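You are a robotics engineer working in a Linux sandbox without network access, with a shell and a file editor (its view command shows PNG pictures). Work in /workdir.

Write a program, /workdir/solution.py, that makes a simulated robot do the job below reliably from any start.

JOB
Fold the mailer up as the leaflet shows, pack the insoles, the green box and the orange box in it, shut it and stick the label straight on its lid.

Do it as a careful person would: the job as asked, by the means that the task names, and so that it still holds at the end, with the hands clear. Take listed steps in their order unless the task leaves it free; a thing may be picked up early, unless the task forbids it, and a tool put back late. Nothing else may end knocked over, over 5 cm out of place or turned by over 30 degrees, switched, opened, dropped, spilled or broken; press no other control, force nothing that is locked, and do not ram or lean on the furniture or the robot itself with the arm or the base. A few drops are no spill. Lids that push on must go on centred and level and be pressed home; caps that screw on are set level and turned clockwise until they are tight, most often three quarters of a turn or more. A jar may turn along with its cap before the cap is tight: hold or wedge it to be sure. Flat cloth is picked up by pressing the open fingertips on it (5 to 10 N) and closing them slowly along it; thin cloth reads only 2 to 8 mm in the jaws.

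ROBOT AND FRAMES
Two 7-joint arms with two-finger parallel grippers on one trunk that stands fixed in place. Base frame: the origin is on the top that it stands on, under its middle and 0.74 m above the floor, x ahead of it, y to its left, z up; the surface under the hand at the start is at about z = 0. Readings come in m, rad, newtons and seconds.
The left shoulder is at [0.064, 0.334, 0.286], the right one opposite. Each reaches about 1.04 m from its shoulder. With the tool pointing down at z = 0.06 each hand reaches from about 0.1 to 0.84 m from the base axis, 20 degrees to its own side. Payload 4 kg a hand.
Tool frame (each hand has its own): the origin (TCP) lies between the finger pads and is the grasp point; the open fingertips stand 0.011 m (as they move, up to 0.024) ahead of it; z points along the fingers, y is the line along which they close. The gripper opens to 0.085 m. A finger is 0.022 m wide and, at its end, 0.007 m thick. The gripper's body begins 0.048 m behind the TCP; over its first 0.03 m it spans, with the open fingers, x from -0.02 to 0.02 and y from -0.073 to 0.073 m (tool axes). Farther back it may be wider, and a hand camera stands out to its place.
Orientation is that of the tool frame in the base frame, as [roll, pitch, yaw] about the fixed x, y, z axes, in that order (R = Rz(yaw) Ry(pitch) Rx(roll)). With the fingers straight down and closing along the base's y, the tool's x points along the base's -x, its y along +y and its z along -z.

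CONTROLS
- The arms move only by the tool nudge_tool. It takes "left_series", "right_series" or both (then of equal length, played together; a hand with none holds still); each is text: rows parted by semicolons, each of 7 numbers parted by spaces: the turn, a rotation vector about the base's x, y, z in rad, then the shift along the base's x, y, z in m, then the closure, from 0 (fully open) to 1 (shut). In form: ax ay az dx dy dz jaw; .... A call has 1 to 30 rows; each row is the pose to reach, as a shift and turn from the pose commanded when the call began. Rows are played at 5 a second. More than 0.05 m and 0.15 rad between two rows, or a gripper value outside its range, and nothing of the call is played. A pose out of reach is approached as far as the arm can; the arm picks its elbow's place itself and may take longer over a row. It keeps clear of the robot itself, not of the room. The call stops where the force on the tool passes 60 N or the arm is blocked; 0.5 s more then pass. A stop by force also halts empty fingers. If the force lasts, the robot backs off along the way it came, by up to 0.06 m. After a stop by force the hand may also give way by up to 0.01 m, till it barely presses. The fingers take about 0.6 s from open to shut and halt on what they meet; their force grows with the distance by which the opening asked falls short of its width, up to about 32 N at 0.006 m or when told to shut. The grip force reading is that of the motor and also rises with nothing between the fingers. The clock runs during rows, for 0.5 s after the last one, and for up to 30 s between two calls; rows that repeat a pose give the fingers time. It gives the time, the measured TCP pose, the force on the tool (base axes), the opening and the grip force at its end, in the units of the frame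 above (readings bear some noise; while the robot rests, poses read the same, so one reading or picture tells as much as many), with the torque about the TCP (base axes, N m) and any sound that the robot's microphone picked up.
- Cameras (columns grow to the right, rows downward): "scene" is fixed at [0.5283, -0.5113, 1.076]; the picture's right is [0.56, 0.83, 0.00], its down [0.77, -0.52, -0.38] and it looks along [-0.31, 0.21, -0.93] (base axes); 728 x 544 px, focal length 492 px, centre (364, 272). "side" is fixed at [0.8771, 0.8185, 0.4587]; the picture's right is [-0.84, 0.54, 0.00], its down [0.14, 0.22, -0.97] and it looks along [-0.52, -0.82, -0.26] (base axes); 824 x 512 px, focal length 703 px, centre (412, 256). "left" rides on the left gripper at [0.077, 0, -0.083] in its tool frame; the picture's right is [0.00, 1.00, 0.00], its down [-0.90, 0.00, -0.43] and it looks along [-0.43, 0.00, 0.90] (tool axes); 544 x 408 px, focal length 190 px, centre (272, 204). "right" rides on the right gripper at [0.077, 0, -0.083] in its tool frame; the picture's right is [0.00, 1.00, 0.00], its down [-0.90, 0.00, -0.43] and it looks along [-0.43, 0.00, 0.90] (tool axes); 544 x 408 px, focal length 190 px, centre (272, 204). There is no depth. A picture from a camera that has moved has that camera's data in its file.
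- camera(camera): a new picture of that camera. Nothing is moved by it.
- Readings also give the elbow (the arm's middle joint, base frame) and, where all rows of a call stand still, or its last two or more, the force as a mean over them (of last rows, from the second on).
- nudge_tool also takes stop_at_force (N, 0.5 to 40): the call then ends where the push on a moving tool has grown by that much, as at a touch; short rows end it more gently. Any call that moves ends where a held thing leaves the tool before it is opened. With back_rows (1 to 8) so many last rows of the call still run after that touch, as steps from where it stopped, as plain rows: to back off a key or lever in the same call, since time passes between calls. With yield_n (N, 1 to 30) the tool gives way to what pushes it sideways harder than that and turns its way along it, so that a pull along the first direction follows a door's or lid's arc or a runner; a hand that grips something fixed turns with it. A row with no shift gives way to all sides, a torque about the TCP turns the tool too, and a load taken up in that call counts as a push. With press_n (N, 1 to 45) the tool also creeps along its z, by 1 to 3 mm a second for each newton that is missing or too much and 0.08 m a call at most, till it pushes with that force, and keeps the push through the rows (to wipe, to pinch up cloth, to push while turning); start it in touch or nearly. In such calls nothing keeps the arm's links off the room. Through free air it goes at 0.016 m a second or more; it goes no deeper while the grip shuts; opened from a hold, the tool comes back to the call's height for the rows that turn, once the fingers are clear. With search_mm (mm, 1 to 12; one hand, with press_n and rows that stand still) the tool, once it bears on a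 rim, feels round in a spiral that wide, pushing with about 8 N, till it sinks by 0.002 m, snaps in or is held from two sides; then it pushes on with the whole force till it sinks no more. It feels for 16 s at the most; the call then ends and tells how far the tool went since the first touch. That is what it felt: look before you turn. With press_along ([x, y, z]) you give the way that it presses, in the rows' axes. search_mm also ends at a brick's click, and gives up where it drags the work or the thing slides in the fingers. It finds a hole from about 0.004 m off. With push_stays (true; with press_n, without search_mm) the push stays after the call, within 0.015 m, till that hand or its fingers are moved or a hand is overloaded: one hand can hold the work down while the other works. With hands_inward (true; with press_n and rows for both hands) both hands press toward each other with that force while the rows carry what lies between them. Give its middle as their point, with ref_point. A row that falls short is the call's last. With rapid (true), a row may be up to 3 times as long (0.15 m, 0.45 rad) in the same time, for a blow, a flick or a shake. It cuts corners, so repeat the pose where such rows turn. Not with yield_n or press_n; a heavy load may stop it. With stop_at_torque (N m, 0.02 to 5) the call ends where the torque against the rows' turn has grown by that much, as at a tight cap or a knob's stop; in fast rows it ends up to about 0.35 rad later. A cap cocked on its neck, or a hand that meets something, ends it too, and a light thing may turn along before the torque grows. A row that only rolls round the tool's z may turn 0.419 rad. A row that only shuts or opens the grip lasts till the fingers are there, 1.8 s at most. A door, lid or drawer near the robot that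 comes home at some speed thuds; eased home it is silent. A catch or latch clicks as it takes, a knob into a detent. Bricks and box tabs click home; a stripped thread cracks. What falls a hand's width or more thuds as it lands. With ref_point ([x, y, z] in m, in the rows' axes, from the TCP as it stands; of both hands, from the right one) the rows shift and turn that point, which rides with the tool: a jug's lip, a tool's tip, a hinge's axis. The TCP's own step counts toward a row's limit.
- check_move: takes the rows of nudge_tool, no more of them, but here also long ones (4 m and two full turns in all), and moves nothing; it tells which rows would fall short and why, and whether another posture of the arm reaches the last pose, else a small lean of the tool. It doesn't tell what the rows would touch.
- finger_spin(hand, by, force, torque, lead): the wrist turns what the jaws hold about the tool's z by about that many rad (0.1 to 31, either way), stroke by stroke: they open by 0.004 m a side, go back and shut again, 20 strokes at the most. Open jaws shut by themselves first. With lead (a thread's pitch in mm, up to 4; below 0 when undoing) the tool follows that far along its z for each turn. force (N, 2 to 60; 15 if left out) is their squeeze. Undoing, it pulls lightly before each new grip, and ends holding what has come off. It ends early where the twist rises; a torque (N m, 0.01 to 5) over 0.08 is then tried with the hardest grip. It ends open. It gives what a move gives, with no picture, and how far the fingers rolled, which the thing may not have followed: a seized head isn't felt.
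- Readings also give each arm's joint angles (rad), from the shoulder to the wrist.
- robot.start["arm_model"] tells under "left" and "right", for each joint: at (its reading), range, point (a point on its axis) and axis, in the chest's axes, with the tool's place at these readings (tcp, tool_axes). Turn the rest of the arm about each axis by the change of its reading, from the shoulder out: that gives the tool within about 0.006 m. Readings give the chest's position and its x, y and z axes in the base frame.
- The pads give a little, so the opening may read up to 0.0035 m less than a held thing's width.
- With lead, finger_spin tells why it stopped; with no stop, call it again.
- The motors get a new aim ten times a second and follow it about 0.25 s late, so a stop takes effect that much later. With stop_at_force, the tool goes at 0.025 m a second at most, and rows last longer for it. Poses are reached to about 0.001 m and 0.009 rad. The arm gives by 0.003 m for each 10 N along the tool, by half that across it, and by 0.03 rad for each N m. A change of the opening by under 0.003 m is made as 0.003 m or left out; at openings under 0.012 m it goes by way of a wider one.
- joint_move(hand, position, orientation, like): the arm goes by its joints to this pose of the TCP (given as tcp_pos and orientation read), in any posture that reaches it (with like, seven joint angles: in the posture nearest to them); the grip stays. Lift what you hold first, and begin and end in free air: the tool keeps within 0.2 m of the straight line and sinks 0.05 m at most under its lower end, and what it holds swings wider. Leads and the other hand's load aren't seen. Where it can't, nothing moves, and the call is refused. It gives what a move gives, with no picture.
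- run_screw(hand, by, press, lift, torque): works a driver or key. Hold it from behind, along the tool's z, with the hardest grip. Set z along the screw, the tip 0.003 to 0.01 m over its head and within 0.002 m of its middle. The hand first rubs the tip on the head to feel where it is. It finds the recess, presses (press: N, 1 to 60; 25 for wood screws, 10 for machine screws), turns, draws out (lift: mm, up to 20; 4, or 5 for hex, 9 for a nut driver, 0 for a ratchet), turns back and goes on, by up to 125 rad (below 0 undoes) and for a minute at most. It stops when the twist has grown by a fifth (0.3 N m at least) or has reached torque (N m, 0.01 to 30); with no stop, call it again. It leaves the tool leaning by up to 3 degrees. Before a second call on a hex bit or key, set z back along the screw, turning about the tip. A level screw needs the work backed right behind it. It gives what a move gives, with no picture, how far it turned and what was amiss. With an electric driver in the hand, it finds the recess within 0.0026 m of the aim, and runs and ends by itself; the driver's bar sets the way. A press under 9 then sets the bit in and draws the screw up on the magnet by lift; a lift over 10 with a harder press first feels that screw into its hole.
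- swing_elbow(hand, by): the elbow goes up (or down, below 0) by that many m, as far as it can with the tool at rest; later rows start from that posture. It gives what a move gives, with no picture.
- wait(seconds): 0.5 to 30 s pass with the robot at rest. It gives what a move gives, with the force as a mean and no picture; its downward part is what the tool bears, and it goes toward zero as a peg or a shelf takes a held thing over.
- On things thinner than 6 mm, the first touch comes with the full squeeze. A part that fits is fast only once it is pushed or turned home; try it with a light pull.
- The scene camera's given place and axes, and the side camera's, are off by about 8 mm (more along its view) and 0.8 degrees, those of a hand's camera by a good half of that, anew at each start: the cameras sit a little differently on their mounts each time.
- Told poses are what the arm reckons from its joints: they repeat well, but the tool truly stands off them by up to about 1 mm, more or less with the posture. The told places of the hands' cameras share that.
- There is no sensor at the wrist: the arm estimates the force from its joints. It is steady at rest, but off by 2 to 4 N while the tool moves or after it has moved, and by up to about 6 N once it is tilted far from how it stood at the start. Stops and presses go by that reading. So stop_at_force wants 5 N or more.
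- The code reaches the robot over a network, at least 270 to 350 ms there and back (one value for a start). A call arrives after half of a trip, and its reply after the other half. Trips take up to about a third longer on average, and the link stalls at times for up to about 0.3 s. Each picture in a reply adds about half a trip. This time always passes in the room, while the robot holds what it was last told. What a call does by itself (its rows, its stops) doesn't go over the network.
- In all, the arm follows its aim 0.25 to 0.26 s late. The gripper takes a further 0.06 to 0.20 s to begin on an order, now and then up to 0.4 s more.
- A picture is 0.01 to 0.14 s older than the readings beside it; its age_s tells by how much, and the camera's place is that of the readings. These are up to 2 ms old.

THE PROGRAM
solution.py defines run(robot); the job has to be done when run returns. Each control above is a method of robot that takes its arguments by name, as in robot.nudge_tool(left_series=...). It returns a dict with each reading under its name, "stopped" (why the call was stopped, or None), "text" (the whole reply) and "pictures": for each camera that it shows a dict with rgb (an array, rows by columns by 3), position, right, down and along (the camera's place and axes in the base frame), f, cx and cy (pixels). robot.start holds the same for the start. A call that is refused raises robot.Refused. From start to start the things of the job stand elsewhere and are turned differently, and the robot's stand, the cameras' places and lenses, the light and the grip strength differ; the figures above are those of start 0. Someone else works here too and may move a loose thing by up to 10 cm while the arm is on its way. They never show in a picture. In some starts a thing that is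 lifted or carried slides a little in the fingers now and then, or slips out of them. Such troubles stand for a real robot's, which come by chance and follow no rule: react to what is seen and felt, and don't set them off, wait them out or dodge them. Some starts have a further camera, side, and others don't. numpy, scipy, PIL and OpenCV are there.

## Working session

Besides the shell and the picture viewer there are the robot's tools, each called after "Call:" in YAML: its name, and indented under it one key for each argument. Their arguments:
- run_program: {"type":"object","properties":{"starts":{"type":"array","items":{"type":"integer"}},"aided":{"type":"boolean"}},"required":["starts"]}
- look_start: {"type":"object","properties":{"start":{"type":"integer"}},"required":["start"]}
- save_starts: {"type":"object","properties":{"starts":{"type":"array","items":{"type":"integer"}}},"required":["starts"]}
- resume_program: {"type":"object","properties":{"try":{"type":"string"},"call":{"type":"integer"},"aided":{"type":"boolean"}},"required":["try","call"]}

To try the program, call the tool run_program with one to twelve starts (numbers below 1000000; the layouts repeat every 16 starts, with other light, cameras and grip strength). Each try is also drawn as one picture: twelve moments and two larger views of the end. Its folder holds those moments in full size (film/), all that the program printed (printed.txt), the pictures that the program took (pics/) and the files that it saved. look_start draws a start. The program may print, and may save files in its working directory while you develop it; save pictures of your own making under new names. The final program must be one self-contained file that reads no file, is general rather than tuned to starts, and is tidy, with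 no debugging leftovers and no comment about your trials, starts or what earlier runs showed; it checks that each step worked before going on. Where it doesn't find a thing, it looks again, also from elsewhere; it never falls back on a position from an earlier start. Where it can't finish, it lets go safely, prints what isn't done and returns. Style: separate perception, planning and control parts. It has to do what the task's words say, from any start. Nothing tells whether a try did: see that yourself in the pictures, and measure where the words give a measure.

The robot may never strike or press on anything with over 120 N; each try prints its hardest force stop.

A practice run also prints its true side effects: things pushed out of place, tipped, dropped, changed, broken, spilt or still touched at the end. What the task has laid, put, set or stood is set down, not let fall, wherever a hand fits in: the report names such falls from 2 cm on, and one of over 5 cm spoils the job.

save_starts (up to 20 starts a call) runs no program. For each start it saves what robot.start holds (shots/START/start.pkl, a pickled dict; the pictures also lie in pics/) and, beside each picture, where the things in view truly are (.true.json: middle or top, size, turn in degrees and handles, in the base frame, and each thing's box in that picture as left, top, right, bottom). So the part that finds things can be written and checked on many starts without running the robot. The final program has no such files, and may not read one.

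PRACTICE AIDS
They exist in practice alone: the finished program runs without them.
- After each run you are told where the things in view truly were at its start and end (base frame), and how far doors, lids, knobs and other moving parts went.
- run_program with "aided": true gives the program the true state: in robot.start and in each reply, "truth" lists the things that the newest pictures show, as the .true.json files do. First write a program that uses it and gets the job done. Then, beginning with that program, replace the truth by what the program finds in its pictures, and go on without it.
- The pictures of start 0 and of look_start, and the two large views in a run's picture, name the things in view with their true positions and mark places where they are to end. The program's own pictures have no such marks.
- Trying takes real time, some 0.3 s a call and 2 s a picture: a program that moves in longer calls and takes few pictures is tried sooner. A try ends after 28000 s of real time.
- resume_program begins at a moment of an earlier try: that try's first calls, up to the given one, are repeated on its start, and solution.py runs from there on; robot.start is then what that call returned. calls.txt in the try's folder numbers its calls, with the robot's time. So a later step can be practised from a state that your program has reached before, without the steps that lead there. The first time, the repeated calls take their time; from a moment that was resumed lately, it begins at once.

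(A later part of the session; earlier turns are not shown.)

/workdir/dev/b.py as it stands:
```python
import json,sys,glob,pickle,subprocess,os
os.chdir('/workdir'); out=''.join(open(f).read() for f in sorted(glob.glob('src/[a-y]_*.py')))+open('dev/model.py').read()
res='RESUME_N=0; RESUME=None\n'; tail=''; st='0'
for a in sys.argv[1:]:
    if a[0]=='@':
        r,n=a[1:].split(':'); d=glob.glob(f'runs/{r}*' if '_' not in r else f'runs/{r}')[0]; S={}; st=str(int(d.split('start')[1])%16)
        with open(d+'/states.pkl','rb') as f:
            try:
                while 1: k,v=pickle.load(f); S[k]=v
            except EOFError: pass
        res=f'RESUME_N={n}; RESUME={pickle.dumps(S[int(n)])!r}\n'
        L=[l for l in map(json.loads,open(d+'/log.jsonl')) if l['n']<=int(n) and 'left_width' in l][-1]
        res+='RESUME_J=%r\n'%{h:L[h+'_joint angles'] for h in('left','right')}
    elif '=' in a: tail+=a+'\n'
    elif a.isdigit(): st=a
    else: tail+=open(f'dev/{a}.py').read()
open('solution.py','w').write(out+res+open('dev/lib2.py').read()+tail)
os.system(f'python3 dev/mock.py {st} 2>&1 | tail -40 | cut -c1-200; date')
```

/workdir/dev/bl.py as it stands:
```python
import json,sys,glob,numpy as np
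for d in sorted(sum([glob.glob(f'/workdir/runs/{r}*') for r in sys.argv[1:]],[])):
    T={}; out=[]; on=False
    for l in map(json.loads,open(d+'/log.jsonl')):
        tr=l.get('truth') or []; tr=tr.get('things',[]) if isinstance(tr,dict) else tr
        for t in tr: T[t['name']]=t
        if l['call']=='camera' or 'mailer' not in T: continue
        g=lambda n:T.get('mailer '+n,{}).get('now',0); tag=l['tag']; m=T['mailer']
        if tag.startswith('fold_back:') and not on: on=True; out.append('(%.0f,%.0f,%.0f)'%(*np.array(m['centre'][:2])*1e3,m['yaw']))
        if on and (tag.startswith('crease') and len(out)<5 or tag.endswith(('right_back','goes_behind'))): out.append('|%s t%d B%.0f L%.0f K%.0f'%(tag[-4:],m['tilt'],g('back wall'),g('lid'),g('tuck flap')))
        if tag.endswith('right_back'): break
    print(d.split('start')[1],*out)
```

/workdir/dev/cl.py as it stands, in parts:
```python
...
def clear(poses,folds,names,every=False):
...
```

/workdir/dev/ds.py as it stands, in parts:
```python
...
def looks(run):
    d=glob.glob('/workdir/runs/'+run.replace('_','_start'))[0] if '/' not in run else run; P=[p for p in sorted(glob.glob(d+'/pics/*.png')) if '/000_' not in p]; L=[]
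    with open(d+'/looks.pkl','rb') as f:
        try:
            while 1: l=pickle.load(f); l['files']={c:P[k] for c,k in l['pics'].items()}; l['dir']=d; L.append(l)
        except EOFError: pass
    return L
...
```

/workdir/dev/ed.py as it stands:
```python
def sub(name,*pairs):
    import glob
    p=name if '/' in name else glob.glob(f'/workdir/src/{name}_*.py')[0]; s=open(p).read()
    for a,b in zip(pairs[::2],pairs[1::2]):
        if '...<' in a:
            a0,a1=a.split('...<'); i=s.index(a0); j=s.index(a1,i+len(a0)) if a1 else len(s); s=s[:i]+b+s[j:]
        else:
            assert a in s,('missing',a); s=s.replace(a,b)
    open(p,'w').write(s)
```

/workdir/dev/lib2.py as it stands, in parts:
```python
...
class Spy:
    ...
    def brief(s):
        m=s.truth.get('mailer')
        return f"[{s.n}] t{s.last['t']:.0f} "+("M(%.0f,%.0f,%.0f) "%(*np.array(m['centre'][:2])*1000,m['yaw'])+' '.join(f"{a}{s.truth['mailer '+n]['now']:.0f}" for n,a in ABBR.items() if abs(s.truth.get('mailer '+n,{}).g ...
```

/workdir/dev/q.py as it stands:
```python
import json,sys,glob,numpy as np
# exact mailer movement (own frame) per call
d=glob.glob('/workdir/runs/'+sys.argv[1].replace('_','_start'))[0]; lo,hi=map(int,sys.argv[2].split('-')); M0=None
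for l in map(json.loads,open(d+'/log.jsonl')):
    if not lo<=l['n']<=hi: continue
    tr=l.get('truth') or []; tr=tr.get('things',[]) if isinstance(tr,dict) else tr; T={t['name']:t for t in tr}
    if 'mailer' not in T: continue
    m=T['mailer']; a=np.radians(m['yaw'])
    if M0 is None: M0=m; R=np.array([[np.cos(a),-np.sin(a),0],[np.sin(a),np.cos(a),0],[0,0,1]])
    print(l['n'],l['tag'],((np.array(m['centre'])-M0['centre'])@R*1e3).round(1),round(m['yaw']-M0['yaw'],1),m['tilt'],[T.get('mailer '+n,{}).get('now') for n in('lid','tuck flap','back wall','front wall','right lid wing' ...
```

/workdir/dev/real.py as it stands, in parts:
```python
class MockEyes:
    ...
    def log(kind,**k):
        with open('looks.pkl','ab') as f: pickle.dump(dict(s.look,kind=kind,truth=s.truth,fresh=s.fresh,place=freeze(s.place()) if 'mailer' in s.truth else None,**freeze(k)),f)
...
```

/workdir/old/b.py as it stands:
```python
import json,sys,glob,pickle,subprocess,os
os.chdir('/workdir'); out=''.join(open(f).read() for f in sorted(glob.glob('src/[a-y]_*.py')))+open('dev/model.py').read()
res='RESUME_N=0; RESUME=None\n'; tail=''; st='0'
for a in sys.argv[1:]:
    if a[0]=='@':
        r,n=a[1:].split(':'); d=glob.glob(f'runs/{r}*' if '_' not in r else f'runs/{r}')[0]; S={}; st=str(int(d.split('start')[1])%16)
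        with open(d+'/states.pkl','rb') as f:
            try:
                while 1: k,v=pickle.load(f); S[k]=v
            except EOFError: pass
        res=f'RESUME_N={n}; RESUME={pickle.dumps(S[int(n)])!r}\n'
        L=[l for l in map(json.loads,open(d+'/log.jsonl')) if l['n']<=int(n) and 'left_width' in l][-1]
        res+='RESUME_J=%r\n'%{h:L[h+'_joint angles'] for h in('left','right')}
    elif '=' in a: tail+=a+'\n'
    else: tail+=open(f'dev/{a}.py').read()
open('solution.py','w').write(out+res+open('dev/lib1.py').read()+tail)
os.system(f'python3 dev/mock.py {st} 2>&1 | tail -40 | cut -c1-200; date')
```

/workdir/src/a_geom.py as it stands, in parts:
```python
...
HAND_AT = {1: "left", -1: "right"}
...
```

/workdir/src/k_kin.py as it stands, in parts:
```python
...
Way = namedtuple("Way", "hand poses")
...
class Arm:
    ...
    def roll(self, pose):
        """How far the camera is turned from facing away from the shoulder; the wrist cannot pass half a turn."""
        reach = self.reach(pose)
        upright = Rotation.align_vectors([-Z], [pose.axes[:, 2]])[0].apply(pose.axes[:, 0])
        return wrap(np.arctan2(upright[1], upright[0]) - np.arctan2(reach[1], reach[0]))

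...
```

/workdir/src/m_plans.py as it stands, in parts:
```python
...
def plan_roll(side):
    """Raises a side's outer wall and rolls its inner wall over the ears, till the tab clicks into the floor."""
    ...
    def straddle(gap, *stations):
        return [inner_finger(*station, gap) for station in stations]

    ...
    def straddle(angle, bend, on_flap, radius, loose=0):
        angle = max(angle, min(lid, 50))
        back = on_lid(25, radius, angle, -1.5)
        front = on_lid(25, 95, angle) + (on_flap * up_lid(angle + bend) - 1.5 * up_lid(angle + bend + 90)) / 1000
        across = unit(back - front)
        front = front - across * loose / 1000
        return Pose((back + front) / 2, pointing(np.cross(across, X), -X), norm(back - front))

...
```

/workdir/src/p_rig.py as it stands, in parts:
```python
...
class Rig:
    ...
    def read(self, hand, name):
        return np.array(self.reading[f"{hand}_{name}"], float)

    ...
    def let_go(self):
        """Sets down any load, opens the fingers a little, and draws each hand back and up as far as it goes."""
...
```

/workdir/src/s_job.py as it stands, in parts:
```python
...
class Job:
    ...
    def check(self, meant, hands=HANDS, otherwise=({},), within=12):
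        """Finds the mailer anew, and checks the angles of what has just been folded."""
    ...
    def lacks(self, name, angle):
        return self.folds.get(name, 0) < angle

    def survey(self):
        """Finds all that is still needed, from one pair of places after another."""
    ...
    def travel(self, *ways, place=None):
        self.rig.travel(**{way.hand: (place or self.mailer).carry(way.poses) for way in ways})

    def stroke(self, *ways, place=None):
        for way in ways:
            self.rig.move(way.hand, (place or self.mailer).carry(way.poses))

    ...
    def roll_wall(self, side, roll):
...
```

Call:
run_program:
  starts: [610015,630001,640001,650009,660003]
  aided: true

```text
start 610015: the program ran to its end; ended at 402 s after 162 calls; force stops 0; side effects: none; picture: runs/072_start610015/film.png
truly, at the start (base frame, m): mailer middle [0.152, -0.175, 0.002], turned 79.0 degrees; insoles middle [-0.008, -0.566, 0.017], turned 87.0 degrees; mailer inside top [0.148, -0.174, 0.003], turned 79.0 degrees; green box middle [0.072, -0.571, 0.017], turned 87.0 degrees; orange box middle [0.157, -0.576, 0.017], turned 87.0 degrees; label middle [0.108, 0.165, 0.075], turned 115.0 degrees; work t-shirt middle [-0.102, -0.832, 0.048], its own corners (two of the hem, then the upper outer ends) [[-0.111, -0.738, 0.008], [-0.083, -0.842, 0.006], [-0.231, -0.751, 0.016], [-0.043, -0.763, 0.005]], the middle of its top edge [-0.135, -0.942, 0.008], 12% lying open; laundry tub middle [-0.125, -0.84, 0.043], turned -180.0 degrees; goods board middle [0.067, -0.571, 0.005], turned 87.0 degrees; mailer right front ear middle [0.25, -0.081, 0.002], turned to -0.0 degrees (shut 90.0, open 0.0); mailer front wall middle [0.23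, -0.19, 0.002], turned to 0.0 degrees (shut 90.0, open 0.0); mailer right wall top middle [0.182, -0.02, 0.002], turned to -0.0 degrees (shut 90.0, open 0.0); mailer right outer wall middle [0.176, -0.053, 0.002], turned to -0.0 degrees (shut 90.0, open 0.0); mailer right inner wall middle [0.189, 0.012, 0.002], turned to -0.0 degrees (shut 90.0, open 0.0)
truly, at the end (base frame, m): mailer middle [0.253, -0.158, 0.002], turned 93.0 degrees; insoles middle [-0.008, -0.566, 0.017], turned 87.0 degrees; mailer inside top [0.249, -0.158, 0.003], turned 93.0 degrees; green box middle [0.072, -0.571, 0.017], turned 87.0 degrees; orange box middle [0.157, -0.576, 0.017], turned 87.0 degrees; label middle [0.108, 0.165, 0.075], turned 115.0 degrees; mailer left wall top middle [0.258, -0.248, 0.063], turned to 87.6 degrees (shut 90.0, open 0.0); mailer left front ear middle [0.285, -0.246, 0.03], turned to 89.4 degrees (shut 90.0, open 0.0); mailer right wall top middle [0.248, -0.068, 0.063], turned to 86.3 degrees (shut 90.0, open 0.0); mailer left outer wall middle [0.258, -0.251, 0.032], turned to 89.5 degrees (shut 90.0, open 0.0); mailer right front ear middle [0.276, -0.066, 0.03], turned to 89.4 degrees (shut 90.0, open 0.0); mailer left inner wall middle [0.257, -0.244, 0.033], turned to 91.8 degrees (shut 90.0, open 0.0); mailer right outer wall middle [0.248, -0.064, 0.032], turned to 89.5 degrees (shut 90.0, open 0.0); mailer right lid wing middle [0.178, -0.057, 0.106], turned to 1.3 degrees (shut 90.0, open 0.0); mailer right inner wall middle [0.248, -0.071, 0.033], turned to 93.0 degrees (shut 90.0, open 0.0); mailer left lid wing middle [0.189, -0.265, 0.105], turned to 0.2 degrees (shut 90.0, open 0.0)
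truly, parts that move: mailer right front ear turns from 90 (shut) to 0 (open) degrees: -0 at the start, -27.9 to 163.4 on the way, 89.4 at the end; mailer front wall turns from 90 (shut) to 0 (open) degrees: 0 at the start, 0 to 146.8 on the way, 90.1 at the end; mailer right wall top turns from 90 (shut) to 0 (open) degrees: -0 at the start, -0 to 98.8 on the way, 86.3 at the end; mailer right outer wall turns from 90 (shut) to 0 (open) degrees: -0 at the start, -0 to 90.5 on the way, 89.5 at the end; mailer right inner wall turns from 90 (shut) to 0 (open) degrees: -0 at the start, -0 to 111.9 on the way, 93 at the end; mailer left front ear turns from 90 (shut) to 0 (open) degrees: -0 at the start, -27.9 to 163.7 on the way, 89.4 at the end; mailer left inner wall turns from 90 (shut) to 0 (open) degrees: -0 at the start, -0 to 111.2 on the way, 91.8 at the end; mailer left wall top turns from 90 (shut) to 0 (open) degrees: -0 at the start, -1 to 98.7 on the way, 87.6 at the end
0:23 1:58 2:113 3:162 [162] t400 M(253,-158,93) F90 B89 L-24 K23 Ef+89 Eb+89 O+90 T+86 I+93 Ef-89 Eb-90 O-90 T-88 I-92
minsup 0.49 maxerr [0.7 0.8 0.3]

start 630001: the program ran to its end; ended at 394 s after 159 calls; force stops 0; side effects: none; picture: runs/072_start630001/film.png
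truly, at the start (base frame, m): mailer middle [0.157, -0.172, 0.002], turned 106.0 degrees; insoles middle [0.182, -0.628, 0.017], turned -173.0 degrees; mailer inside top [0.153, -0.173, 0.003], turned 106.0 degrees; green box middle [0.173, -0.548, 0.017], turned -173.0 degrees; orange box middle [0.163, -0.463, 0.017], turned -173.0 degrees; label middle [0.107, 0.163, 0.075], turned 62.0 degrees; work t-shirt middle [-0.102, -0.782, 0.048], its own corners (two of the hem, then the upper outer ends) [[-0.111, -0.688, 0.008], [-0.083, -0.792, 0.006], [-0.231, -0.701, 0.016], [-0.043, -0.713, 0.005]], the middle of its top edge [-0.135, -0.892, 0.008], 12% lying open; goods board middle [0.173, -0.553, 0.005], turned -173.0 degrees; laundry tub middle [-0.125, -0.79, 0.043], turned -180.0 degrees; mailer front wall middle [0.233, -0.15, 0.002], turned to 0.0 degrees (shut 90.0, open 0.0); mailer right front ear middle [0.201, -0.043, 0.002], turned to -0.0 degrees (shut 90.0, open 0.0); mailer left front ear middle [0.263, -0.257, 0.002], turned to -0.0 degrees (shut 90.0, open 0.0)
truly, at the end (base frame, m): mailer middle [0.252, -0.157, 0.002], turned 93.0 degrees; insoles middle [0.182, -0.628, 0.017], turned -173.0 degrees; mailer inside top [0.248, -0.157, 0.003], turned 93.0 degrees; green box middle [0.173, -0.548, 0.017], turned -173.0 degrees; orange box middle [0.163, -0.463, 0.017], turned -173.0 degrees; label middle [0.107, 0.163, 0.075], turned 62.0 degrees; mailer left wall top middle [0.257, -0.247, 0.063], turned to 81.2 degrees (shut 90.0, open 0.0); mailer left front ear middle [0.285, -0.245, 0.031], turned to 89.4 degrees (shut 90.0, open 0.0); mailer right wall top middle [0.246, -0.067, 0.063], turned to 80.8 degrees (shut 90.0, open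 0.0); mailer left outer wall middle [0.257, -0.25, 0.032], turned to 89.6 degrees (shut 90.0, open 0.0); mailer right front ear middle [0.274, -0.065, 0.031], turned to 89.4 degrees (shut 90.0, open 0.0); mailer left inner wall middle [0.257, -0.243, 0.034], turned to 98.1 degrees (shut 90.0, open 0.0); mailer right outer wall middle [0.246, -0.063, 0.032], turned to 89.6 degrees (shut 90.0, open 0.0); mailer right inner wall middle [0.246, -0.071, 0.034], turned to 98.5 degrees (shut 90.0, open 0.0); mailer right lid wing middle [0.176, -0.057, 0.106], turned to 1.3 degrees (shut 90.0, open 0.0); mailer left lid wing middle [0.189, -0.265, 0.105], turned to 0.3 degrees (shut 90.0, open 0.0)
truly, parts that move: mailer front wall turns from 90 (shut) to 0 (open) degrees: 0 at the start, 0 to 146.1 on the way, 90.1 at the end; mailer right front ear turns from 90 (shut) to 0 (open) degrees: -0 at the start, -27.1 to 165 on the way, 89.4 at the end; mailer left front ear turns from 90 (shut) to 0 (open) degrees: -0 at the start, -27.1 to 163.4 on the way, 89.4 at the end; mailer left inner wall turns from 90 (shut) to 0 (open) degrees: -0 at the start, -0 to 110.4 on the way, 98.1 at the end; mailer left wall top turns from 90 (shut) to 0 (open) degrees: -0 at the start, -1.1 to 98.7 on the way, 81.2 at the end; mailer left outer wall turns from 90 (shut) to 0 (open) degrees: -0 at the start, -0 to 90.6 on the way, 89.6 at the end; mailer left back ear turns from 90 (shut) to 0 (open) degrees: 0 at the start, -32 to 161.8 on the way, 90 at the end; mailer right outer wall turns from 90 (shut) to 0 (open) degrees: -0 at the start, -0 to 90.5 on the way, 89.6 at the end
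0:23 1:57 2:112 3:159 [159] t392 M(252,-157,93) F90 B89 L-24 K24 Ef+89 Eb+89 O+90 T+81 I+98 Ef-89 Eb-90 O-90 T-81 I-98
minsup 0.47 maxerr [1.  1.5 0.7]

start 640001: the program ran to its end; ended at 419 s after 160 calls; force stops 0; side effects: none; picture: runs/072_start640001/film.png
truly, at the start (base frame, m): mailer middle [0.157, -0.172, 0.002], turned 106.0 degrees; insoles middle [0.182, -0.628, 0.017], turned -173.0 degrees; mailer inside top [0.153, -0.173, 0.003], turned 106.0 degrees; green box middle [0.173, -0.548, 0.017], turned -173.0 degrees; orange box middle [0.163, -0.463, 0.017], turned -173.0 degrees; label middle [0.107, 0.163, 0.075], turned 62.0 degrees; work t-shirt middle [-0.102, -0.782, 0.048], its own corners (two of the hem, then the upper outer ends) [[-0.111, -0.688, 0.008], [-0.083, -0.792, 0.006], [-0.231, -0.701, 0.016], [-0.043, -0.713, 0.005]], the middle of its top edge [-0.135, -0.892, 0.008], 12% lying open; laundry tub middle [-0.125, -0.79, 0.043], turned -180.0 degrees; goods board middle [0.173, -0.553, 0.005], turned -173.0 degrees
truly, at the end (base frame, m): mailer middle [0.25, -0.157, 0.002], turned 93.0 degrees; insoles middle [0.182, -0.628, 0.017], turned -173.0 degrees; mailer inside top [0.246, -0.157, 0.003], turned 93.0 degrees; green box middle [0.173, -0.548, 0.017], turned -173.0 degrees; orange box middle [0.163, -0.463, 0.017], turned -173.0 degrees; label middle [0.107, 0.163, 0.075], turned 62.0 degrees; mailer left wall top middle [0.254, -0.247, 0.063], turned to 88.6 degrees (shut 90.0, open 0.0); mailer left front ear middle [0.282, -0.246, 0.03], turned to 89.4 degrees (shut 90.0, open 0.0); mailer right wall top middle [0.246, -0.067, 0.063], turned to 89.3 degrees (shut 90.0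, open 0.0); mailer right front ear middle [0.274, -0.066, 0.03], turned to 89.4 degrees (shut 90.0, open 0.0); mailer left outer wall middle [0.255, -0.251, 0.032], turned to 89.5 degrees (shut 90.0, open 0.0); mailer left inner wall middle [0.254, -0.243, 0.033], turned to 90.7 degrees (shut 90.0, open 0.0); mailer right outer wall middle [0.246, -0.064, 0.032], turned to 89.5 degrees (shut 90.0, open 0.0); mailer right lid wing middle [0.177, -0.056, 0.106], turned to 1.3 degrees (shut 90.0, open 0.0); mailer right inner wall middle [0.246, -0.071, 0.033], turned to 90.1 degrees (shut 90.0, open 0.0); mailer left lid wing middle [0.186, -0.264, 0.106], turned to 0.2 degrees (shut 90.0, open 0.0)
truly, parts that move: mailer left inner wall turns from 90 (shut) to 0 (open) degrees: -0 at the start, -0 to 113.6 on the way, 90.7 at the end; mailer left wall top turns from 90 (shut) to 0 (open) degrees: -0 at the start, -1.1 to 98.2 on the way, 88.6 at the end; mailer left front ear turns from 90 (shut) to 0 (open) degrees: -0 at the start, -25.9 to 162.9 on the way, 89.4 at the end; mailer left outer wall turns from 90 (shut) to 0 (open) degrees: -0 at the start, -0.1 to 90.5 on the way, 89.5 at the end; mailer left back ear turns from 90 (shut) to 0 (open) degrees: 0 at the start, -32.2 to 163.5 on the way, 89.9 at the end; mailer right front ear turns from 90 (shut) to 0 (open) degrees: -0 at the start, -25.9 to 167.2 on the way, 89.4 at the end; mailer front wall turns from 90 (shut) to 0 (open) degrees: 0 at the start, 0 to 145.7 on the way, 90.1 at the end; mailer right outer wall turns from 90 (shut) to 0 (open) degrees: -0 at the start, -0 to 90.6 on the way, 89.5 at the end
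0:23   LOOK 27 bring:comes 0.45:68 0.45:68 err -1.1,-0.1,-0.1
1:57   LOOK 73 hold:hold 0.45:15 0.45:15 err -0.7,-0.2,-0.2
  LOOK 96 fold_ears:roll.looks 0.43:38 0.34:28 0.44:38 err -0.2,0.1,0.0
2:113 3:160 [160] t418 M(250,-157,93) F90 B90 L-24 K23 Ef+89 Eb+89 O+90 T+89 I+90 Ef-89 Eb-90 O-90 T-89 I-91
minsup 0.44 maxerr [1.5 1.  0.4]

start 650009: the program ran to its end; ended at 359 s after 150 calls; force stops 0; side effects: none; picture: runs/072_start650009/film.png
truly, at the start (base frame, m): mailer middle [0.208, -0.274, 0.002], turned 117.0 degrees; insoles middle [0.094, -0.622, 0.017], turned 92.0 degrees; mailer inside top [0.205, -0.276, 0.003], turned 117.0 degrees; green box middle [0.175, -0.62, 0.017], turned 92.0 degrees; orange box middle [0.26, -0.618, 0.017], turned 92.0 degrees; label middle [0.201, 0.096, 0.075], turned 104.0 degrees; goods board middle [0.17, -0.62, 0.005], turned 92.0 degrees; mailer right front ear middle [0.227, -0.14, 0.002], turned to -0.0 degrees (shut 90.0, open 0.0); work t-shirt middle [-0.052, -0.882, 0.048], its own corners (two of the hem, then the upper outer ends) [[-0.061, -0.788, 0.008], [-0.033, -0.892, 0.006], [-0.181, -0.801, 0.016], [0.007, -0.813, 0.005]], the middle of its top edge [-0.085, -0.992, 0.008], 12% lying open; mailer front wall middle [0.279, -0.238, 0.002], turned to 0.0 degrees (shut 90.0, open 0.0); label feeder middle [0.153, 0.084, 0.038], turned 104.0 degrees; laundry tub middle [-0.075, -0.89, 0.043], turned -180.0 degrees; mailer right outer wall middle [0.151, -0.164, 0.002], turned to -0.0 degrees (shut 90.0, open 0.0); mailer right wall top middle [0.136, -0.134, 0.002], turned to -0.0 degrees (shut 90.0, open 0.0); mailer left lid wing middle [0.116, -0.439, 0.002], turned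 to 0.0 degrees (shut 90.0, open 0.0); mailer right inner wall middle [0.121, -0.105, 0.002], turned to -0.0 degrees (shut 90.0, open 0.0)
truly, at the end (base frame, m): mailer middle [0.254, -0.157, 0.002], turned 94.0 degrees; insoles middle [0.094, -0.622, 0.017], turned 92.0 degrees; mailer inside top [0.25, -0.157, 0.003], turned 94.0 degrees; green box middle [0.175, -0.62, 0.017], turned 92.0 degrees; orange box middle [0.26, -0.618, 0.017], turned 92.0 degrees; label middle [0.201, 0.096, 0.075], turned 104.0 degrees; mailer left wall top middle [0.259, -0.247, 0.063], turned to 83.1 degrees (shut 90.0, open 0.0); mailer left front ear middle [0.287, -0.245, 0.03], turned to 89.4 degrees (shut 90.0, open 0.0); mailer right wall top middle [0.248, -0.066, 0.063], turned to 81.9 degrees (shut 90.0, open 0.0); mailer left outer wall middle [0.259, -0.25, 0.032], turned to 89.6 degrees (shut 90.0, open 0.0); mailer left inner wall middle [0.259, -0.243, 0.034], turned to 96.2 degrees (shut 90.0, open 0.0); mailer right front ear middle [0.275, -0.065, 0.03], turned to 89.4 degrees (shut 90.0, open 0.0); mailer right outer wall middle [0.248, -0.063, 0.032], turned to 89.6 degrees (shut 90.0, open 0.0); mailer left lid wing middle [0.191, -0.265, 0.105], turned to 0.2 degrees (shut 90.0, open 0.0); mailer right inner wall middle [0.248, -0.07, 0.034], turned to 97.3 degrees (shut 90.0, open 0.0); mailer right lid wing middle [0.178, -0.057, 0.106], turned to 1.3 degrees (shut 90.0, open 0.0)
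truly, parts that move: mailer right front ear turns from 90 (shut) to 0 (open) degrees: -0 at the start, -20.7 to 161 on the way, 89.4 at the end; mailer front wall turns from 90 (shut) to 0 (open) degrees: 0 at the start, 0 to 143.9 on the way, 90.1 at the end; mailer right outer wall turns from 90 (shut) to 0 (open) degrees: -0 at the start, -0 to 90.5 on the way, 89.6 at the end; mailer right wall top turns from 90 (shut) to 0 (open) degrees: -0 at the start, -0 to 98.8 on the way, 81.9 at the end; mailer left lid wing turns from 90 (shut) to 0 (open) degrees: 0 at the start, 0 to 0.3 on the way, 0.2 at the end; mailer right inner wall turns from 90 (shut) to 0 (open) degrees: -0 at the start, -0 to 111.1 on the way, 97.3 at the end; mailer left inner wall turns from 90 (shut) to 0 (open) degrees: -0 at the start, -0 to 110.7 on the way, 96.2 at the end; mailer left wall top turns from 90 (shut) to 0 (open) degrees: -0 at the start, -1 to 98.7 on the way, 83.1 at the end
0:22 1:57 2:102 3:150 [150] t358 M(254,-157,94) F90 B89 L-24 K23 Ef+89 Eb+89 O+90 T+82 I+97 Ef-89 Eb-90 O-90 T-83 I-96
minsup 0.47 maxerr [0.9 0.8 0.5]

start 660003: the program ran to its end; ended at 419 s after 158 calls; force stops 0; side effects: none; picture: runs/072_start660003/film.png
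truly, at the start (base frame, m): mailer middle [0.228, -0.204, 0.002], turned 115.0 degrees; insoles middle [0.217, -0.56, 0.017], turned 1.0 degrees; mailer inside top [0.224, -0.206, 0.003], turned 115.0 degrees; green box middle [0.218, -0.641, 0.017], turned 1.0 degrees; orange box middle [0.22, -0.726, 0.017], turned 1.0 degrees; label middle [0.202, 0.146, 0.075], turned 61.0 degrees; mailer right front ear middle [0.252, -0.07, 0.002], turned to -0.0 degrees (shut 90.0, open 0.0); mailer front wall middle [0.299, -0.171, 0.002], turned to 0.0 degrees (shut 90.0, open 0.0); mailer right outer wall middle [0.176, -0.091, 0.002], turned to -0.0 degrees (shut 90.0, open 0.0); mailer right wall top middle [0.162, -0.061, 0.002], turned to -0.0 degrees (shut 90.0, open 0.0); mailer right inner wall middle [0.148, -0.031, 0.002], turned to -0.0 degrees (shut 90.0, open 0.0); work t-shirt middle [-0.052, -0.832, 0.048], its own corners (two of the hem, then the upper outer ends) [[-0.061, -0.738, 0.008], [-0.033, -0.842, 0.006], [-0.181, -0.751, 0.016], [0.007, -0.763, 0.005]], the middle of its top edge [-0.085, -0.942, 0.008], 12% lying open; mailer left front ear middle [0.345, -0.273, 0.002], turned to -0.0 degrees (shut 90.0, open 0.0); label feeder middle [0.159, 0.17, 0.038], turned 61.0 degrees; goods board middle [0.218, -0.636, 0.005], turned 1.0 degrees; mailer right back ear middle [0.11, -0.135, 0.002], turned to 0.0 degrees (shut 90.0, open 0.0)
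truly, at the end (base frame, m): mailer middle [0.253, -0.158, 0.002], turned 94.0 degrees; insoles middle [0.217, -0.56, 0.017], turned 1.0 degrees; mailer inside top [0.249, -0.158, 0.003], turned 94.0 degrees; green box middle [0.218, -0.641, 0.017], turned 1.0 degrees; orange box middle [0.22, -0.726, 0.017], turned 1.0 degrees; label middle [0.202, 0.146, 0.075], turned 61.0 degrees; mailer left wall top middle [0.259, -0.248, 0.063], turned to 90.7 degrees (shut 90.0, open 0.0); mailer left front ear middle [0.287, -0.246, 0.03], turned to 89.4 degrees (shut 90.0, open 0.0); mailer right wall top middle [0.247, -0.067, 0.063], turned to 89.0 degrees (shut 90.0, open 0.0); mailer left outer wall middle [0.259, -0.251, 0.032], turned to 89.5 degrees (shut 90.0, open 0.0); mailer right front ear middle [0.275, -0.066, 0.03], turned to 89.4 degrees (shut 90.0, open 0.0); mailer left inner wall middle [0.259, -0.244, 0.033], turned to 88.6 degrees (shut 90.0, open 0.0); mailer right outer wall middle [0.247, -0.064, 0.032], turned to 89.5 degrees (shut 90.0, open 0.0); mailer right lid wing middle [0.178, -0.058, 0.106], turned to 1.3 degrees (shut 90.0, open 0.0); mailer right inner wall middle [0.247, -0.071, 0.033], turned to 90.3 degrees (shut 90.0, open 0.0); mailer left lid wing middle [0.191, -0.266, 0.106], turned to 0.2 degrees (shut 90.0, open 0.0)
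truly, parts that move: mailer right front ear turns from 90 (shut) to 0 (open) degrees: -0 at the start, -25.2 to 167.5 on the way, 89.4 at the end; mailer front wall turns from 90 (shut) to 0 (open) degrees: 0 at the start, 0 to 145.5 on the way, 90.2 at the end; mailer right outer wall turns from 90 (shut) to 0 (open) degrees: -0 at the start, -0 to 90.5 on the way, 89.5 at the end; mailer right wall top turns from 90 (shut) to 0 (open) degrees: -0 at the start, -0 to 98.5 on the way, 89 at the end; mailer right inner wall turns from 90 (shut) to 0 (open) degrees: -0 at the start, -0 to 112.7 on the way, 90.3 at the end; mailer left front ear turns from 90 (shut) to 0 (open) degrees: -0 at the start, -25.2 to 164.9 on the way, 89.4 at the end; mailer right back ear turns from 90 (shut) to 0 (open) degrees: 0 at the start, -14.2 to 157.4 on the way, 89.4 at the end; mailer left inner wall turns from 90 (shut) to 0 (open) degrees: -0 at the start, -0 to 111.8 on the way, 88.6 at the end
0:31   LOOK 35 bring:comes 0.45:67 0.46:66 err -1.7,0.8,0.1
1:65   LOOK 68 lift_edge:worker_comes 0.44:31 0.44:31 err 0.3,1.3,-0.4
2:110 3:158 [158] t418 M(253,-158,94) F90 B89 L-24 K23 Ef+89 Eb+89 O+90 T+89 I+90 Ef-89 Eb-90 O-90 T-91 I-89
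minsup 0.44 maxerr [1.7 2.  0.7]
```

```bash
cd /workdir; python3 dev/rl.py 072; python3 dev/bl.py 072
```

```text
072 610015 r (257,-187,92) B83 L1 | W2 B87 L1 | B87 | B87 L1 T99 I55 w28.5 | T87
072 610015 l (255,-117,103) B89 L1 | W0 B90 L1 | B90 | B90 L1 T99 I56 w29.2 | T88
072 630001 r (257,-133,92) B84 L1 | W2 B88 L1 | B87 | B87 L1 T99 I56 w29.1 | T81
072 630001 l (253,-116,103) B89 L1 | W0 B90 L1 | B90 | B90 L1 T99 I56 w29.5 | T81
072 640001 r (257,-133,92) B82 L1 | W2 B87 L1 | B87 | B87 L1 T99 I56 w28.8 | T90
072 640001 l (255,-117,103) B89 L1 | W0 B90 L1 | B90 | B90 L1 T98 I58 w28.8 | T89
072 650009 r (303,-166,78) B85 L2 | W2 B88 L1 | B88 | B88 L1 T99 I55 w28.8 | T82
072 650009 l (250,-114,102) B89 L1 | W0 B90 L1 | B90 | B90 L1 T99 I57 w28.8 | T83
072 660003 r (282,-161,86) B85 L2 | W2 B88 L1 | B87 | B87 L1 T98 I56 w28.9 | T90
072 660003 l (251,-118,103) B89 L1 | W0 B90 L1 | B90 | B90 L1 T99 I55 w28.9 | T91
610015 (282,-160,90) |bend t0 B0 L10 K32 |bend t0 B141 L1 K24 |ease t0 B149 L-0 K24 |elax t0 B87 L2 K23 |hind t0 B77 L1 K23 |back t0 B88 L1 K23
630001 (281,-161,90) |bend t0 B0 L10 K34 |bend t0 B141 L1 K24 |ease t0 B149 L-0 K24 |elax t0 B87 L2 K24 |hind t0 B78 L1 K24 |back t0 B88 L1 K24
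640001 (281,-160,90) |bend t0 B-0 L10 K31 |bend t0 B141 L1 K23 |ease t0 B150 L-0 K23 |elax t0 B88 L2 K23 |hind t0 B77 L1 K23 |back t0 B88 L1 K23
650009 (282,-160,85) |bend t0 B0 L10 K30 |bend t0 B142 L1 K23 |ease t0 B150 L-0 K23 |elax t0 B88 L2 K23 |hind t0 B78 L1 K23 |back t0 B88 L1 K23
660003 (282,-158,90) |bend t0 B0 L10 K32 |bend t0 B141 L1 K24 |ease t0 B150 L-0 K24 |elax t0 B88 L2 K24 |hind t0 B79 L1 K24 |back t0 B88 L1 K24
```

```bash
cd /workdir; PYTHONPATH=dev python3 - <<'E'
from ed import sub
sub('m','''        comes=Way(hand, straddle(0, (243, 60, 35), (238, 8, 35))),
''','''        unroll=Way(hand, [*straddle(0, (62, 115, 10), (62, 68, 10), (100, 68, 10), (125, 60, 5), (145, 46, 0),
                                    (175, 30, 0), (198, 14, 0), *[(205, 6, 0)] * 20, (205, 110, 15))]),
        comes=Way(hand, straddle(0, (230, 110, 30), (243, 60, 35), (238, 8, 35))),
''')
sub('s','''        if self.lacks(("outer", side), 80):
''','''        if self.lacks(("outer", side), 80):
            if not self.lacks(("outer", side), 35):
                self.stroke(roll.unroll)
                self.folds.update(side_folds(side, 20, 15, 35))
''','''    def roll_wall(self, side, roll):...<    # ---- the goods''','''    def roll_wall(self, side, roll):
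        hand, clicks = HAND_AT[side], self.rig.clicks
        sprung = [side_folds(side, 51, 50, 45), side_folds(side, 51, 32, 68)]
        self.travel(roll.comes)
        self.folds.update(sprung[0])
        self.stroke(roll.raise_wall, roll.curl, roll.pinch)
        if self.rig.read(hand, "width") < 0.0115:
            self.stroke(roll.rock_in)
        if self.rig.clicks == clicks:
            self.stroke(roll.rock_out, roll.rock_in)
        self.stroke(roll.release)
        self.travel(roll.looks)
        self.check({**side_folds(side, 90, 86, 93), "back": 89}, [hand], sprung, within=20)

''','''class Job:''','''def side_folds(side, *angles):
    return {(name, side): angle for name, angle in zip(("outer", "top", "inner"), angles)}


class Job:''')
E
python3 dev/lg.py 072_650009 roll.looks,goes_behind M B lw| head; python3 - <<'E'
import json
for l in map(json.loads,open('/workdir/runs/072_start650009/log.jsonl')):
    if 80<l['n']<90: print(l['n'],l['call'],l['tag'])
E
```

```text
## 072_start650009
75 roll.looks M=303,-166,2,78,0 B=85
85 roll.looks M=305,-168,2,78,0 B=78
87 roll.goes_behind lw=0.0
95 roll.looks B=88
121 roll.looks M=250,-114,2,102,0 lw=3.3
81 nudge_tool fold_ears:ear.comes
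82 nudge_tool crease:bend
83 wait crease
84 nudge_tool crease:relax
85 nudge_tool fold_ears:roll.looks
86 camera fold_ears:roll.looks
87 nudge_tool fold_ears:roll.goes_behind
88 nudge_tool fold_ears:roll.right_back
89 nudge_tool roll_wall:roll.comes
```

```bash
cd /workdir && cat > dev/t2.py <<'E'
def badroll(s,j):
    try: j.roll_wall(1,plan_roll(1)); print('no failure')
    except Trouble as e: print(e); print(s.brief()); j.rig.let_go(); j.survey()
E
python3 dev/b.py real t2 @072_start650009:86 FROM=2 TO=2 TRIES=1 'DO="badroll(s,j)"' | tail; cat > /tmp/c3.py <<'E'
exec(open('/workdir/dev/cl.py').read())
r=plan_roll(1); N=['lid','tuck',('wing',1),'front',('back ear',1),('front ear',1)]
print(clear(r.looks.poses+r.unroll.poses,{'back':87,'lid':2,'tuck':24,'front':90,('back ear',1):90,('front ear',1):90},N))
E
python3 /tmp/c3.py
```

```text
no failure
2:109 [109] t45 M(305,-168,78) F90 B78 K23 Ef+92 Eb+93 I+22 Ef--7 Eb--15
mock ok, t 45
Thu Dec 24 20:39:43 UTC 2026
lid: 38 @2.0 (-38, 0, -50); tuck: 11 @1.7 (-54, 20, -85); ('wing', 1): 38 @2.3 (-38, 0, -50); front: 33 @2.2 (11, -13, 16); ('back ear', 1): 18 @2.5 (-11, -8, 24); ('front ear', 1): 11 @2.5 (11, -8, 24)
```

Call:
resume_program:
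  try: "072_start650009"
  call: 86
  aided: true

```text
start 650009: the program ran to its end; ended at 338 s after 53 calls; force stops 0; side effects: none; picture: runs/073_start650009/film.png
truly, at the start (base frame, m): mailer middle [0.208, -0.274, 0.002], turned 117.0 degrees; insoles middle [0.094, -0.622, 0.017], turned 92.0 degrees; mailer inside top [0.205, -0.276, 0.003], turned 117.0 degrees; green box middle [0.175, -0.62, 0.017], turned 92.0 degrees; orange box middle [0.26, -0.618, 0.017], turned 92.0 degrees; label middle [0.201, 0.096, 0.075], turned 104.0 degrees; goods board middle [0.17, -0.62, 0.005], turned 92.0 degrees; mailer right front ear middle [0.227, -0.14, 0.002], turned to -0.0 degrees (shut 90.0, open 0.0); work t-shirt middle [-0.052, -0.882, 0.048], its own corners (two of the hem, then the upper outer ends) [[-0.061, -0.788, 0.008], [-0.033, -0.892, 0.006], [-0.181, -0.801, 0.016], [0.007, -0.813, 0.005]], the middle of its top edge [-0.085, -0.992, 0.008], 12% lying open; mailer front wall middle [0.279, -0.238, 0.002], turned to 0.0 degrees (shut 90.0, open 0.0); label feeder middle [0.153, 0.084, 0.038], turned 104.0 degrees; laundry tub middle [-0.075, -0.89, 0.043], turned -180.0 degrees; mailer right outer wall middle [0.151, -0.164, 0.002], turned to -0.0 degrees (shut 90.0, open 0.0); mailer right wall top middle [0.136, -0.134, 0.002], turned to -0.0 degrees (shut 90.0, open 0.0); mailer left lid wing middle [0.116, -0.439, 0.002], turned to 0.0 degrees (shut 90.0, open 0.0); mailer right inner wall middle [0.121, -0.105, 0.002], turned to -0.0 degrees (shut 90.0, open 0.0)
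truly, at the end (base frame, m): mailer middle [0.301, -0.163, 0.002], turned 76.0 degrees; insoles middle [0.094, -0.622, 0.017], turned 92.0 degrees; mailer inside top [0.297, -0.163, 0.003], turned 76.0 degrees; green box middle [0.175, -0.62, 0.017], turned 92.0 degrees; orange box middle [0.26, -0.618, 0.017], turned 92.0 degrees; label middle [0.201, 0.096, 0.075], turned 104.0 degrees; mailer tuck flap middle [0.253, -0.152, 0.182], turned to 22.6 degrees (shut 90.0, open 0.0); mailer right lid wing middle [0.272, -0.049, 0.11], turned to 1.3 degrees (shut 90.0, open 0.0); mailer left lid wing middle [0.222, -0.252, 0.11], turned to 0.2 degrees (shut 90.0, open 0.0); mailer right inner wall middle [0.326, -0.058, 0.073], turned to 35.0 degrees (shut 90.0, open 0.0); mailer lid middle [0.247, -0.15, 0.11], turned to 1.2 degrees (shut 90.0, open 0.0); mailer right wall top middle [0.332, -0.035, 0.051], turned to 56.5 degrees (shut 90.0, open 0.0); mailer left front ear middle [0.328, -0.284, 0.03], turned to -7.4 degrees (shut 90.0, open 0.0); mailer right front ear middle [0.352, -0.083, 0.032], turned to 88.9 degrees (shut 90.0, open 0.0); mailer right outer wall middle [0.327, -0.053, 0.025], turned to 49.5 degrees (shut 90.0, open 0.0); mailer right back ear middle [0.293, -0.069, 0.032], turned to 88.8 degrees (shut 90.0, open 0.0)
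truly, parts that move: mailer right front ear turns from 90 (shut) to 0 (open) degrees: -0 at the start, -20.7 to 161 on the way, 88.9 at the end; mailer front wall turns from 90 (shut) to 0 (open) degrees: 0 at the start, 0 to 143.9 on the way, 84.4 at the end; mailer right outer wall turns from 90 (shut) to 0 (open) degrees: -0 at the start, -0 to 90.5 on the way, 49.5 at the end; mailer right wall top turns from 90 (shut) to 0 (open) degrees: -0 at the start, -0 to 97.9 on the way, 56.5 at the end; mailer left lid wing turns from 90 (shut) to 0 (open) degrees: 0 at the start, 0 to 0.3 on the way, 0.2 at the end; mailer right inner wall turns from 90 (shut) to 0 (open) degrees: -0 at the start, -0 to 121.3 on the way, 35 at the end; mailer left inner wall turns from 90 (shut) to 0 (open) degrees: -0 at the start, -0 to 1.1 on the way, 0.8 at the end; mailer left wall top turns from 90 (shut) to 0 (open) degrees: -0 at the start, -1 to -0 on the way, -0.8 at the end
the fold ('outer', 1) is at 51 degrees; the fold ('top', 1) is at 49 degrees; the fold ('inner', 1) is at 60 degrees
[96] t230 M(305,-167,78) F90 B78 K23 Ef+90 Eb+86 O+52 T+38 I+70 Ef--7 Eb--15
While trying to fold the first side in: the fold ('outer', 1) is at 50 degrees; the fold ('top', 1) is at 49 degrees; the fold ('inner', 1) is at 42 degrees
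GAVE UP
[139] t338 M(301,-163,76) F84 B86 K23 Ef+89 Eb+89 O+50 T+56 I+35 Ef--7 Eb--15
minsup 0.49 maxerr [1.  0.7 0.3]
```

```bash
cd /workdir; python3 dev/lg.py 073 87-140 B O+ T+ I+ Ef+ Eb+ W+ l lw
```

```text
## 073_start650009
87 roll.comes B=78 Ef+=92 Eb+=93 I+=22 lw=0.0
88 roll.raise_wall O+=90 T+=10 I+=34 l=5,1,1
89 roll.curl T+=73 I+=83 l=3,0,5 lw=29.3
90 roll.pinch Ef+=90 Eb+=90 T+=60 I+=119 lw=9.2
91 roll.rock_in l=5,1,11 lw=16.5
92 roll.rock_out T+=50 l=0,-4,-0 lw=14.1
93 roll.rock_in T+=61 l=6,1,11 lw=16.5
94 roll.release Eb+=86 T+=38 I+=70 l=0,1,-1 lw=40.0
95 roll.looks O+=52
119 roll.unroll O+=-0 T+=0 I+=-0 lw=0.0
120 roll.unroll T+=12 I+=19
121 roll.looks O+=12
124 roll.right_back B=88 l=1,-2,-0
126 roll.raise_wall Eb+=89 O+=84 T+=29 I+=40
127 roll.curl O+=89 T+=98 I+=56 l=-3,-0,5 lw=34.3
128 roll.pinch I+=52 l=-10,-1,6 lw=32.3
129 roll.rock_out I+=45
130 roll.rock_in I+=63 l=-8,0,9
131 roll.release T+=56 I+=35 l=2,-1,1 lw=40.0
132 roll.looks O+=50
135 attempt l=1,-0,-2
```

```bash
cd /workdir && python3 dev/lg.py 073 108-133 M F r rw lj; python3 dev/q.py 073_650009 122-131 | cut -c1-140; python3 dev/lg.py 073 88-91 lj;python3 - <<'E'
import json
for l in map(json.loads,open('/workdir/runs/073_start650009/log.jsonl')):
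    if l['n'] in(89,90,127,128): print(l['n'],l['left_tcp_pos'],l['left_orientation'],l['left_finger_force'],l['text'][:150])
E
```

```text
## 073_start650009
108 cam M=303,-166,2,77,0 F=84
111 comes lj=0.40,0.63,-0.24,1.87,-0.51,0.72,0.07 rw=55.2
116 grip F=90 r=-4,-0,14 rw=3.3
119 roll.unroll lj=0.72,0.80,0.04,1.69,-0.18,0.89,-0.33
120 roll.unroll lj=0.48,0.58,-0.09,1.75,-0.32,1.00,-0.09
121 roll.looks lj=0.41,0.63,-0.22,1.86,-0.50,0.73,0.07
123 roll.goes_behind lj=0.59,0.49,-0.23,1.95,-0.46,0.84,-0.18
124 roll.right_back lj=0.44,0.61,-0.17,1.74,-0.39,1.01,-0.06
125 roll.comes lj=0.04,0.87,-0.28,1.93,-0.62,0.71,0.58
126 roll.raise_wall lj=0.36,0.74,-0.32,1.83,-0.69,0.71,0.25
127 roll.curl lj=1.07,0.94,0.17,1.24,-0.16,1.29,-0.67
128 roll.pinch M=303,-164,2,77,0 lj=0.94,0.84,0.08,1.44,-0.25,1.07,-0.50 r=1,-1,10
129 roll.rock_out lj=0.77,0.78,-0.04,1.60,-0.37,0.89,-0.28
130 roll.rock_in lj=1.09,0.97,0.18,1.20,-0.13,1.34,-0.71
131 roll.release lj=0.95,0.74,0.13,1.34,-0.24,1.28,-0.52
132 roll.looks lj=0.44,0.62,-0.18,1.88,-0.55,0.72,0.11
122 fold_ears:roll.looks [0. 0. 0.] 0.0 0 [None, None, None, 90.0, 0.2, None]
123 fold_ears:roll.goes_behind [0. 0. 0.] 0.0 0 [0.7, 22.6, 78.2, 90.0, 0.2, None] [ 1. -1. -0.] [-4. -1. 13.]
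124 fold_ears:roll.right_back [0. 0. 0.] 0.0 0 [None, None, 88.0, 90.0, 1.4, 0.2] [ 1. -2. -0.] [-4. -1. 12.]
125 roll_wall:roll.comes [0. 0. 0.] 0.0 0 [None, None, 87.9, 90.0, None, 0.2] [ 1.  1. -1.] [-4. -1. 12.]
126 roll_wall:roll.raise_wall [0. 0. 0.] 0.0 0 [None, None, 87.7, 90.0, 1.4, None] [2. 0. 0.] [-3. -1. 11.]
127 roll_wall:roll.curl [0. 0. 0.] 0.0 0 [None, None, 87.4, 90.0, 1.4, None] [-3. -0.  5.] [-4. -1. 12.]
128 roll_wall:roll.pinch [1.9 0.4 0. ] 0.0 0 [None, None, 87.4, 90.0, 1.4, None] [-10.  -1.   6.] [ 1. -1. 10.]
129 roll_wall:roll.rock_out [1.9 0.4 0. ] 0.0 0 [None, None, 87.4, 90.0, 1.4, None] [-9. -1.  8.] [ 1. -0.  9.]
130 roll_wall:roll.rock_in [1.9 0.4 0. ] 0.0 0 [None, None, 87.4, 90.0, 1.4, None] [-8.  0.  9.] [ 2. -1. 10.]
131 roll_wall:roll.release [1.9 0.4 0. ] 0.0 0 [None, 22.6, 87.0, 89.9, 1.4, None] [ 2. -1.  1.] [ 2. -1. 10.]
## 073_start650009
88 roll.raise_wall lj=0.40,0.73,-0.27,1.83,-0.72,0.73,0.27
89 roll.curl lj=1.08,0.95,0.21,1.22,-0.19,1.31,-0.66
90 roll.pinch lj=0.97,0.86,0.15,1.43,-0.29,1.10,-0.48
91 roll.rock_in lj=1.10,0.97,0.24,1.21,-0.18,1.34,-0.67
89 [0.3321, -0.0923, 0.0591] [-2.923, 0.252, -0.164] 2.8 t: 215.8
left_tcp_pos: [0.3321, -0.0923, 0.0591]
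left_orientation: [-2.923, 0.252, -0.164]
left_force: [0.5, 3.1, 4.8]
left_ft_torque: [-0.03, -0.14, 
90 [0.3348, -0.0827, 0.0582] [-3.136, 0.26, -0.215] 25.6 t: 218.1
left_tcp_pos: [0.3348, -0.0827, 0.0582]
left_orientation: [-3.136, 0.26, -0.215]
left_force: [1.5, 3.3, 5.7]
left_ft_torque: [0.22, 0.0, -0.0
127 [0.3302, -0.0922, 0.0612] [-2.932, 0.243, -0.178] 0.9 t: 313.6
left_tcp_pos: [0.3302, -0.0922, 0.0612]
left_orientation: [-2.932, 0.243, -0.178]
left_force: [-0.3, -2.7, 5.1]
left_ft_torque: [0.06, -0.23,
128 [0.3302, -0.0887, 0.0614] [3.131, 0.248, -0.237] 8.8 t: 315.8
left_tcp_pos: [0.3302, -0.0887, 0.0614]
left_orientation: [3.131, 0.248, -0.237]
left_force: [-1.0, -9.6, 5.8]
left_ft_torque: [-0.07, 0.08, 
```

```bash
cd /workdir; python3 - <<'E'
import json,glob
for l in map(json.loads,open('/workdir/runs/073_start650009/log.jsonl')):
    if 125<=l['n']<=132 and 'left_width' in l: print(l['n'],l['tag'],l['left_width'],l['left_finger_force'],l['left_ft_torque'],[x for x in l['text'].split('\n') if not x.startswith(('left','right','t:','chest','pictures'))])
for d in sorted(glob.glob('/workdir/runs/072*')):
    print(d[-6:],[(l['tag'][-5:],round(l[h+'_width']*1e3),l[h+'_finger_force']) for l in map(json.loads,open(d+'/log.jsonl')) if l['tag'].endswith(('curl','roll.pinch')) for h in (['left'] if l['n']<115 else ['right'])])
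E
ls runs/073_start650009/film runs/073_start650009/pics | grep png | tr '\n' ' '
```

```text
125 roll_wall:roll.comes 0.0 21.6 [0.05, -0.14, 0.2] []
126 roll_wall:roll.raise_wall 0.0 21.3 [0.02, -0.01, -0.07] []
127 roll_wall:roll.curl 0.0343 0.9 [0.06, -0.23, -0.03] []
128 roll_wall:roll.pinch 0.0323 8.8 [-0.07, 0.08, -0.17] []
129 roll_wall:roll.rock_out 0.0323 8.9 [0.12, -0.01, -0.16] []
130 roll_wall:roll.rock_in 0.0319 9.5 [-0.16, 0.04, -0.06] []
131 roll_wall:roll.release 0.04 0.0 [-0.13, 0.08, -0.04] []
132 roll_wall:roll.looks 0.0851 0.0 [0.02, -0.13, -0.15] []
610015 [('.curl', 28, 2.0), ('pinch', 9, 28.1), ('.curl', 29, 2.8), ('pinch', 9, 30.7)]
630001 [('.curl', 29, 1.6), ('pinch', 9, 22.1), ('.curl', 30, 1.8), ('pinch', 10, 18.5)]
640001 [('.curl', 29, 2.1), ('pinch', 9, 32.6), ('.curl', 29, 2.3), ('pinch', 9, 33.6)]
650009 [('.curl', 29, 1.4), ('pinch', 10, 21.3), ('.curl', 29, 1.9), ('pinch', 9, 20.4)]
660003 [('.curl', 29, 2.5), ('pinch', 9, 27.8), ('.curl', 29, 2.5), ('pinch', 9, 29.1)]
00_0s.png 01_34s.png 02_55s.png 03_75s.png 04_99s.png 05_125s.png 06_140s.png 07_168s.png 08_200s.png 09_235s.png 10_287s.png 11_338s.png 110_left.png 122_left.png 133_right.png 136_left.png 137_left.png 138_right.png 143_left.png 144_right.png 147_left.png 152_left.png 165_left.png 
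```

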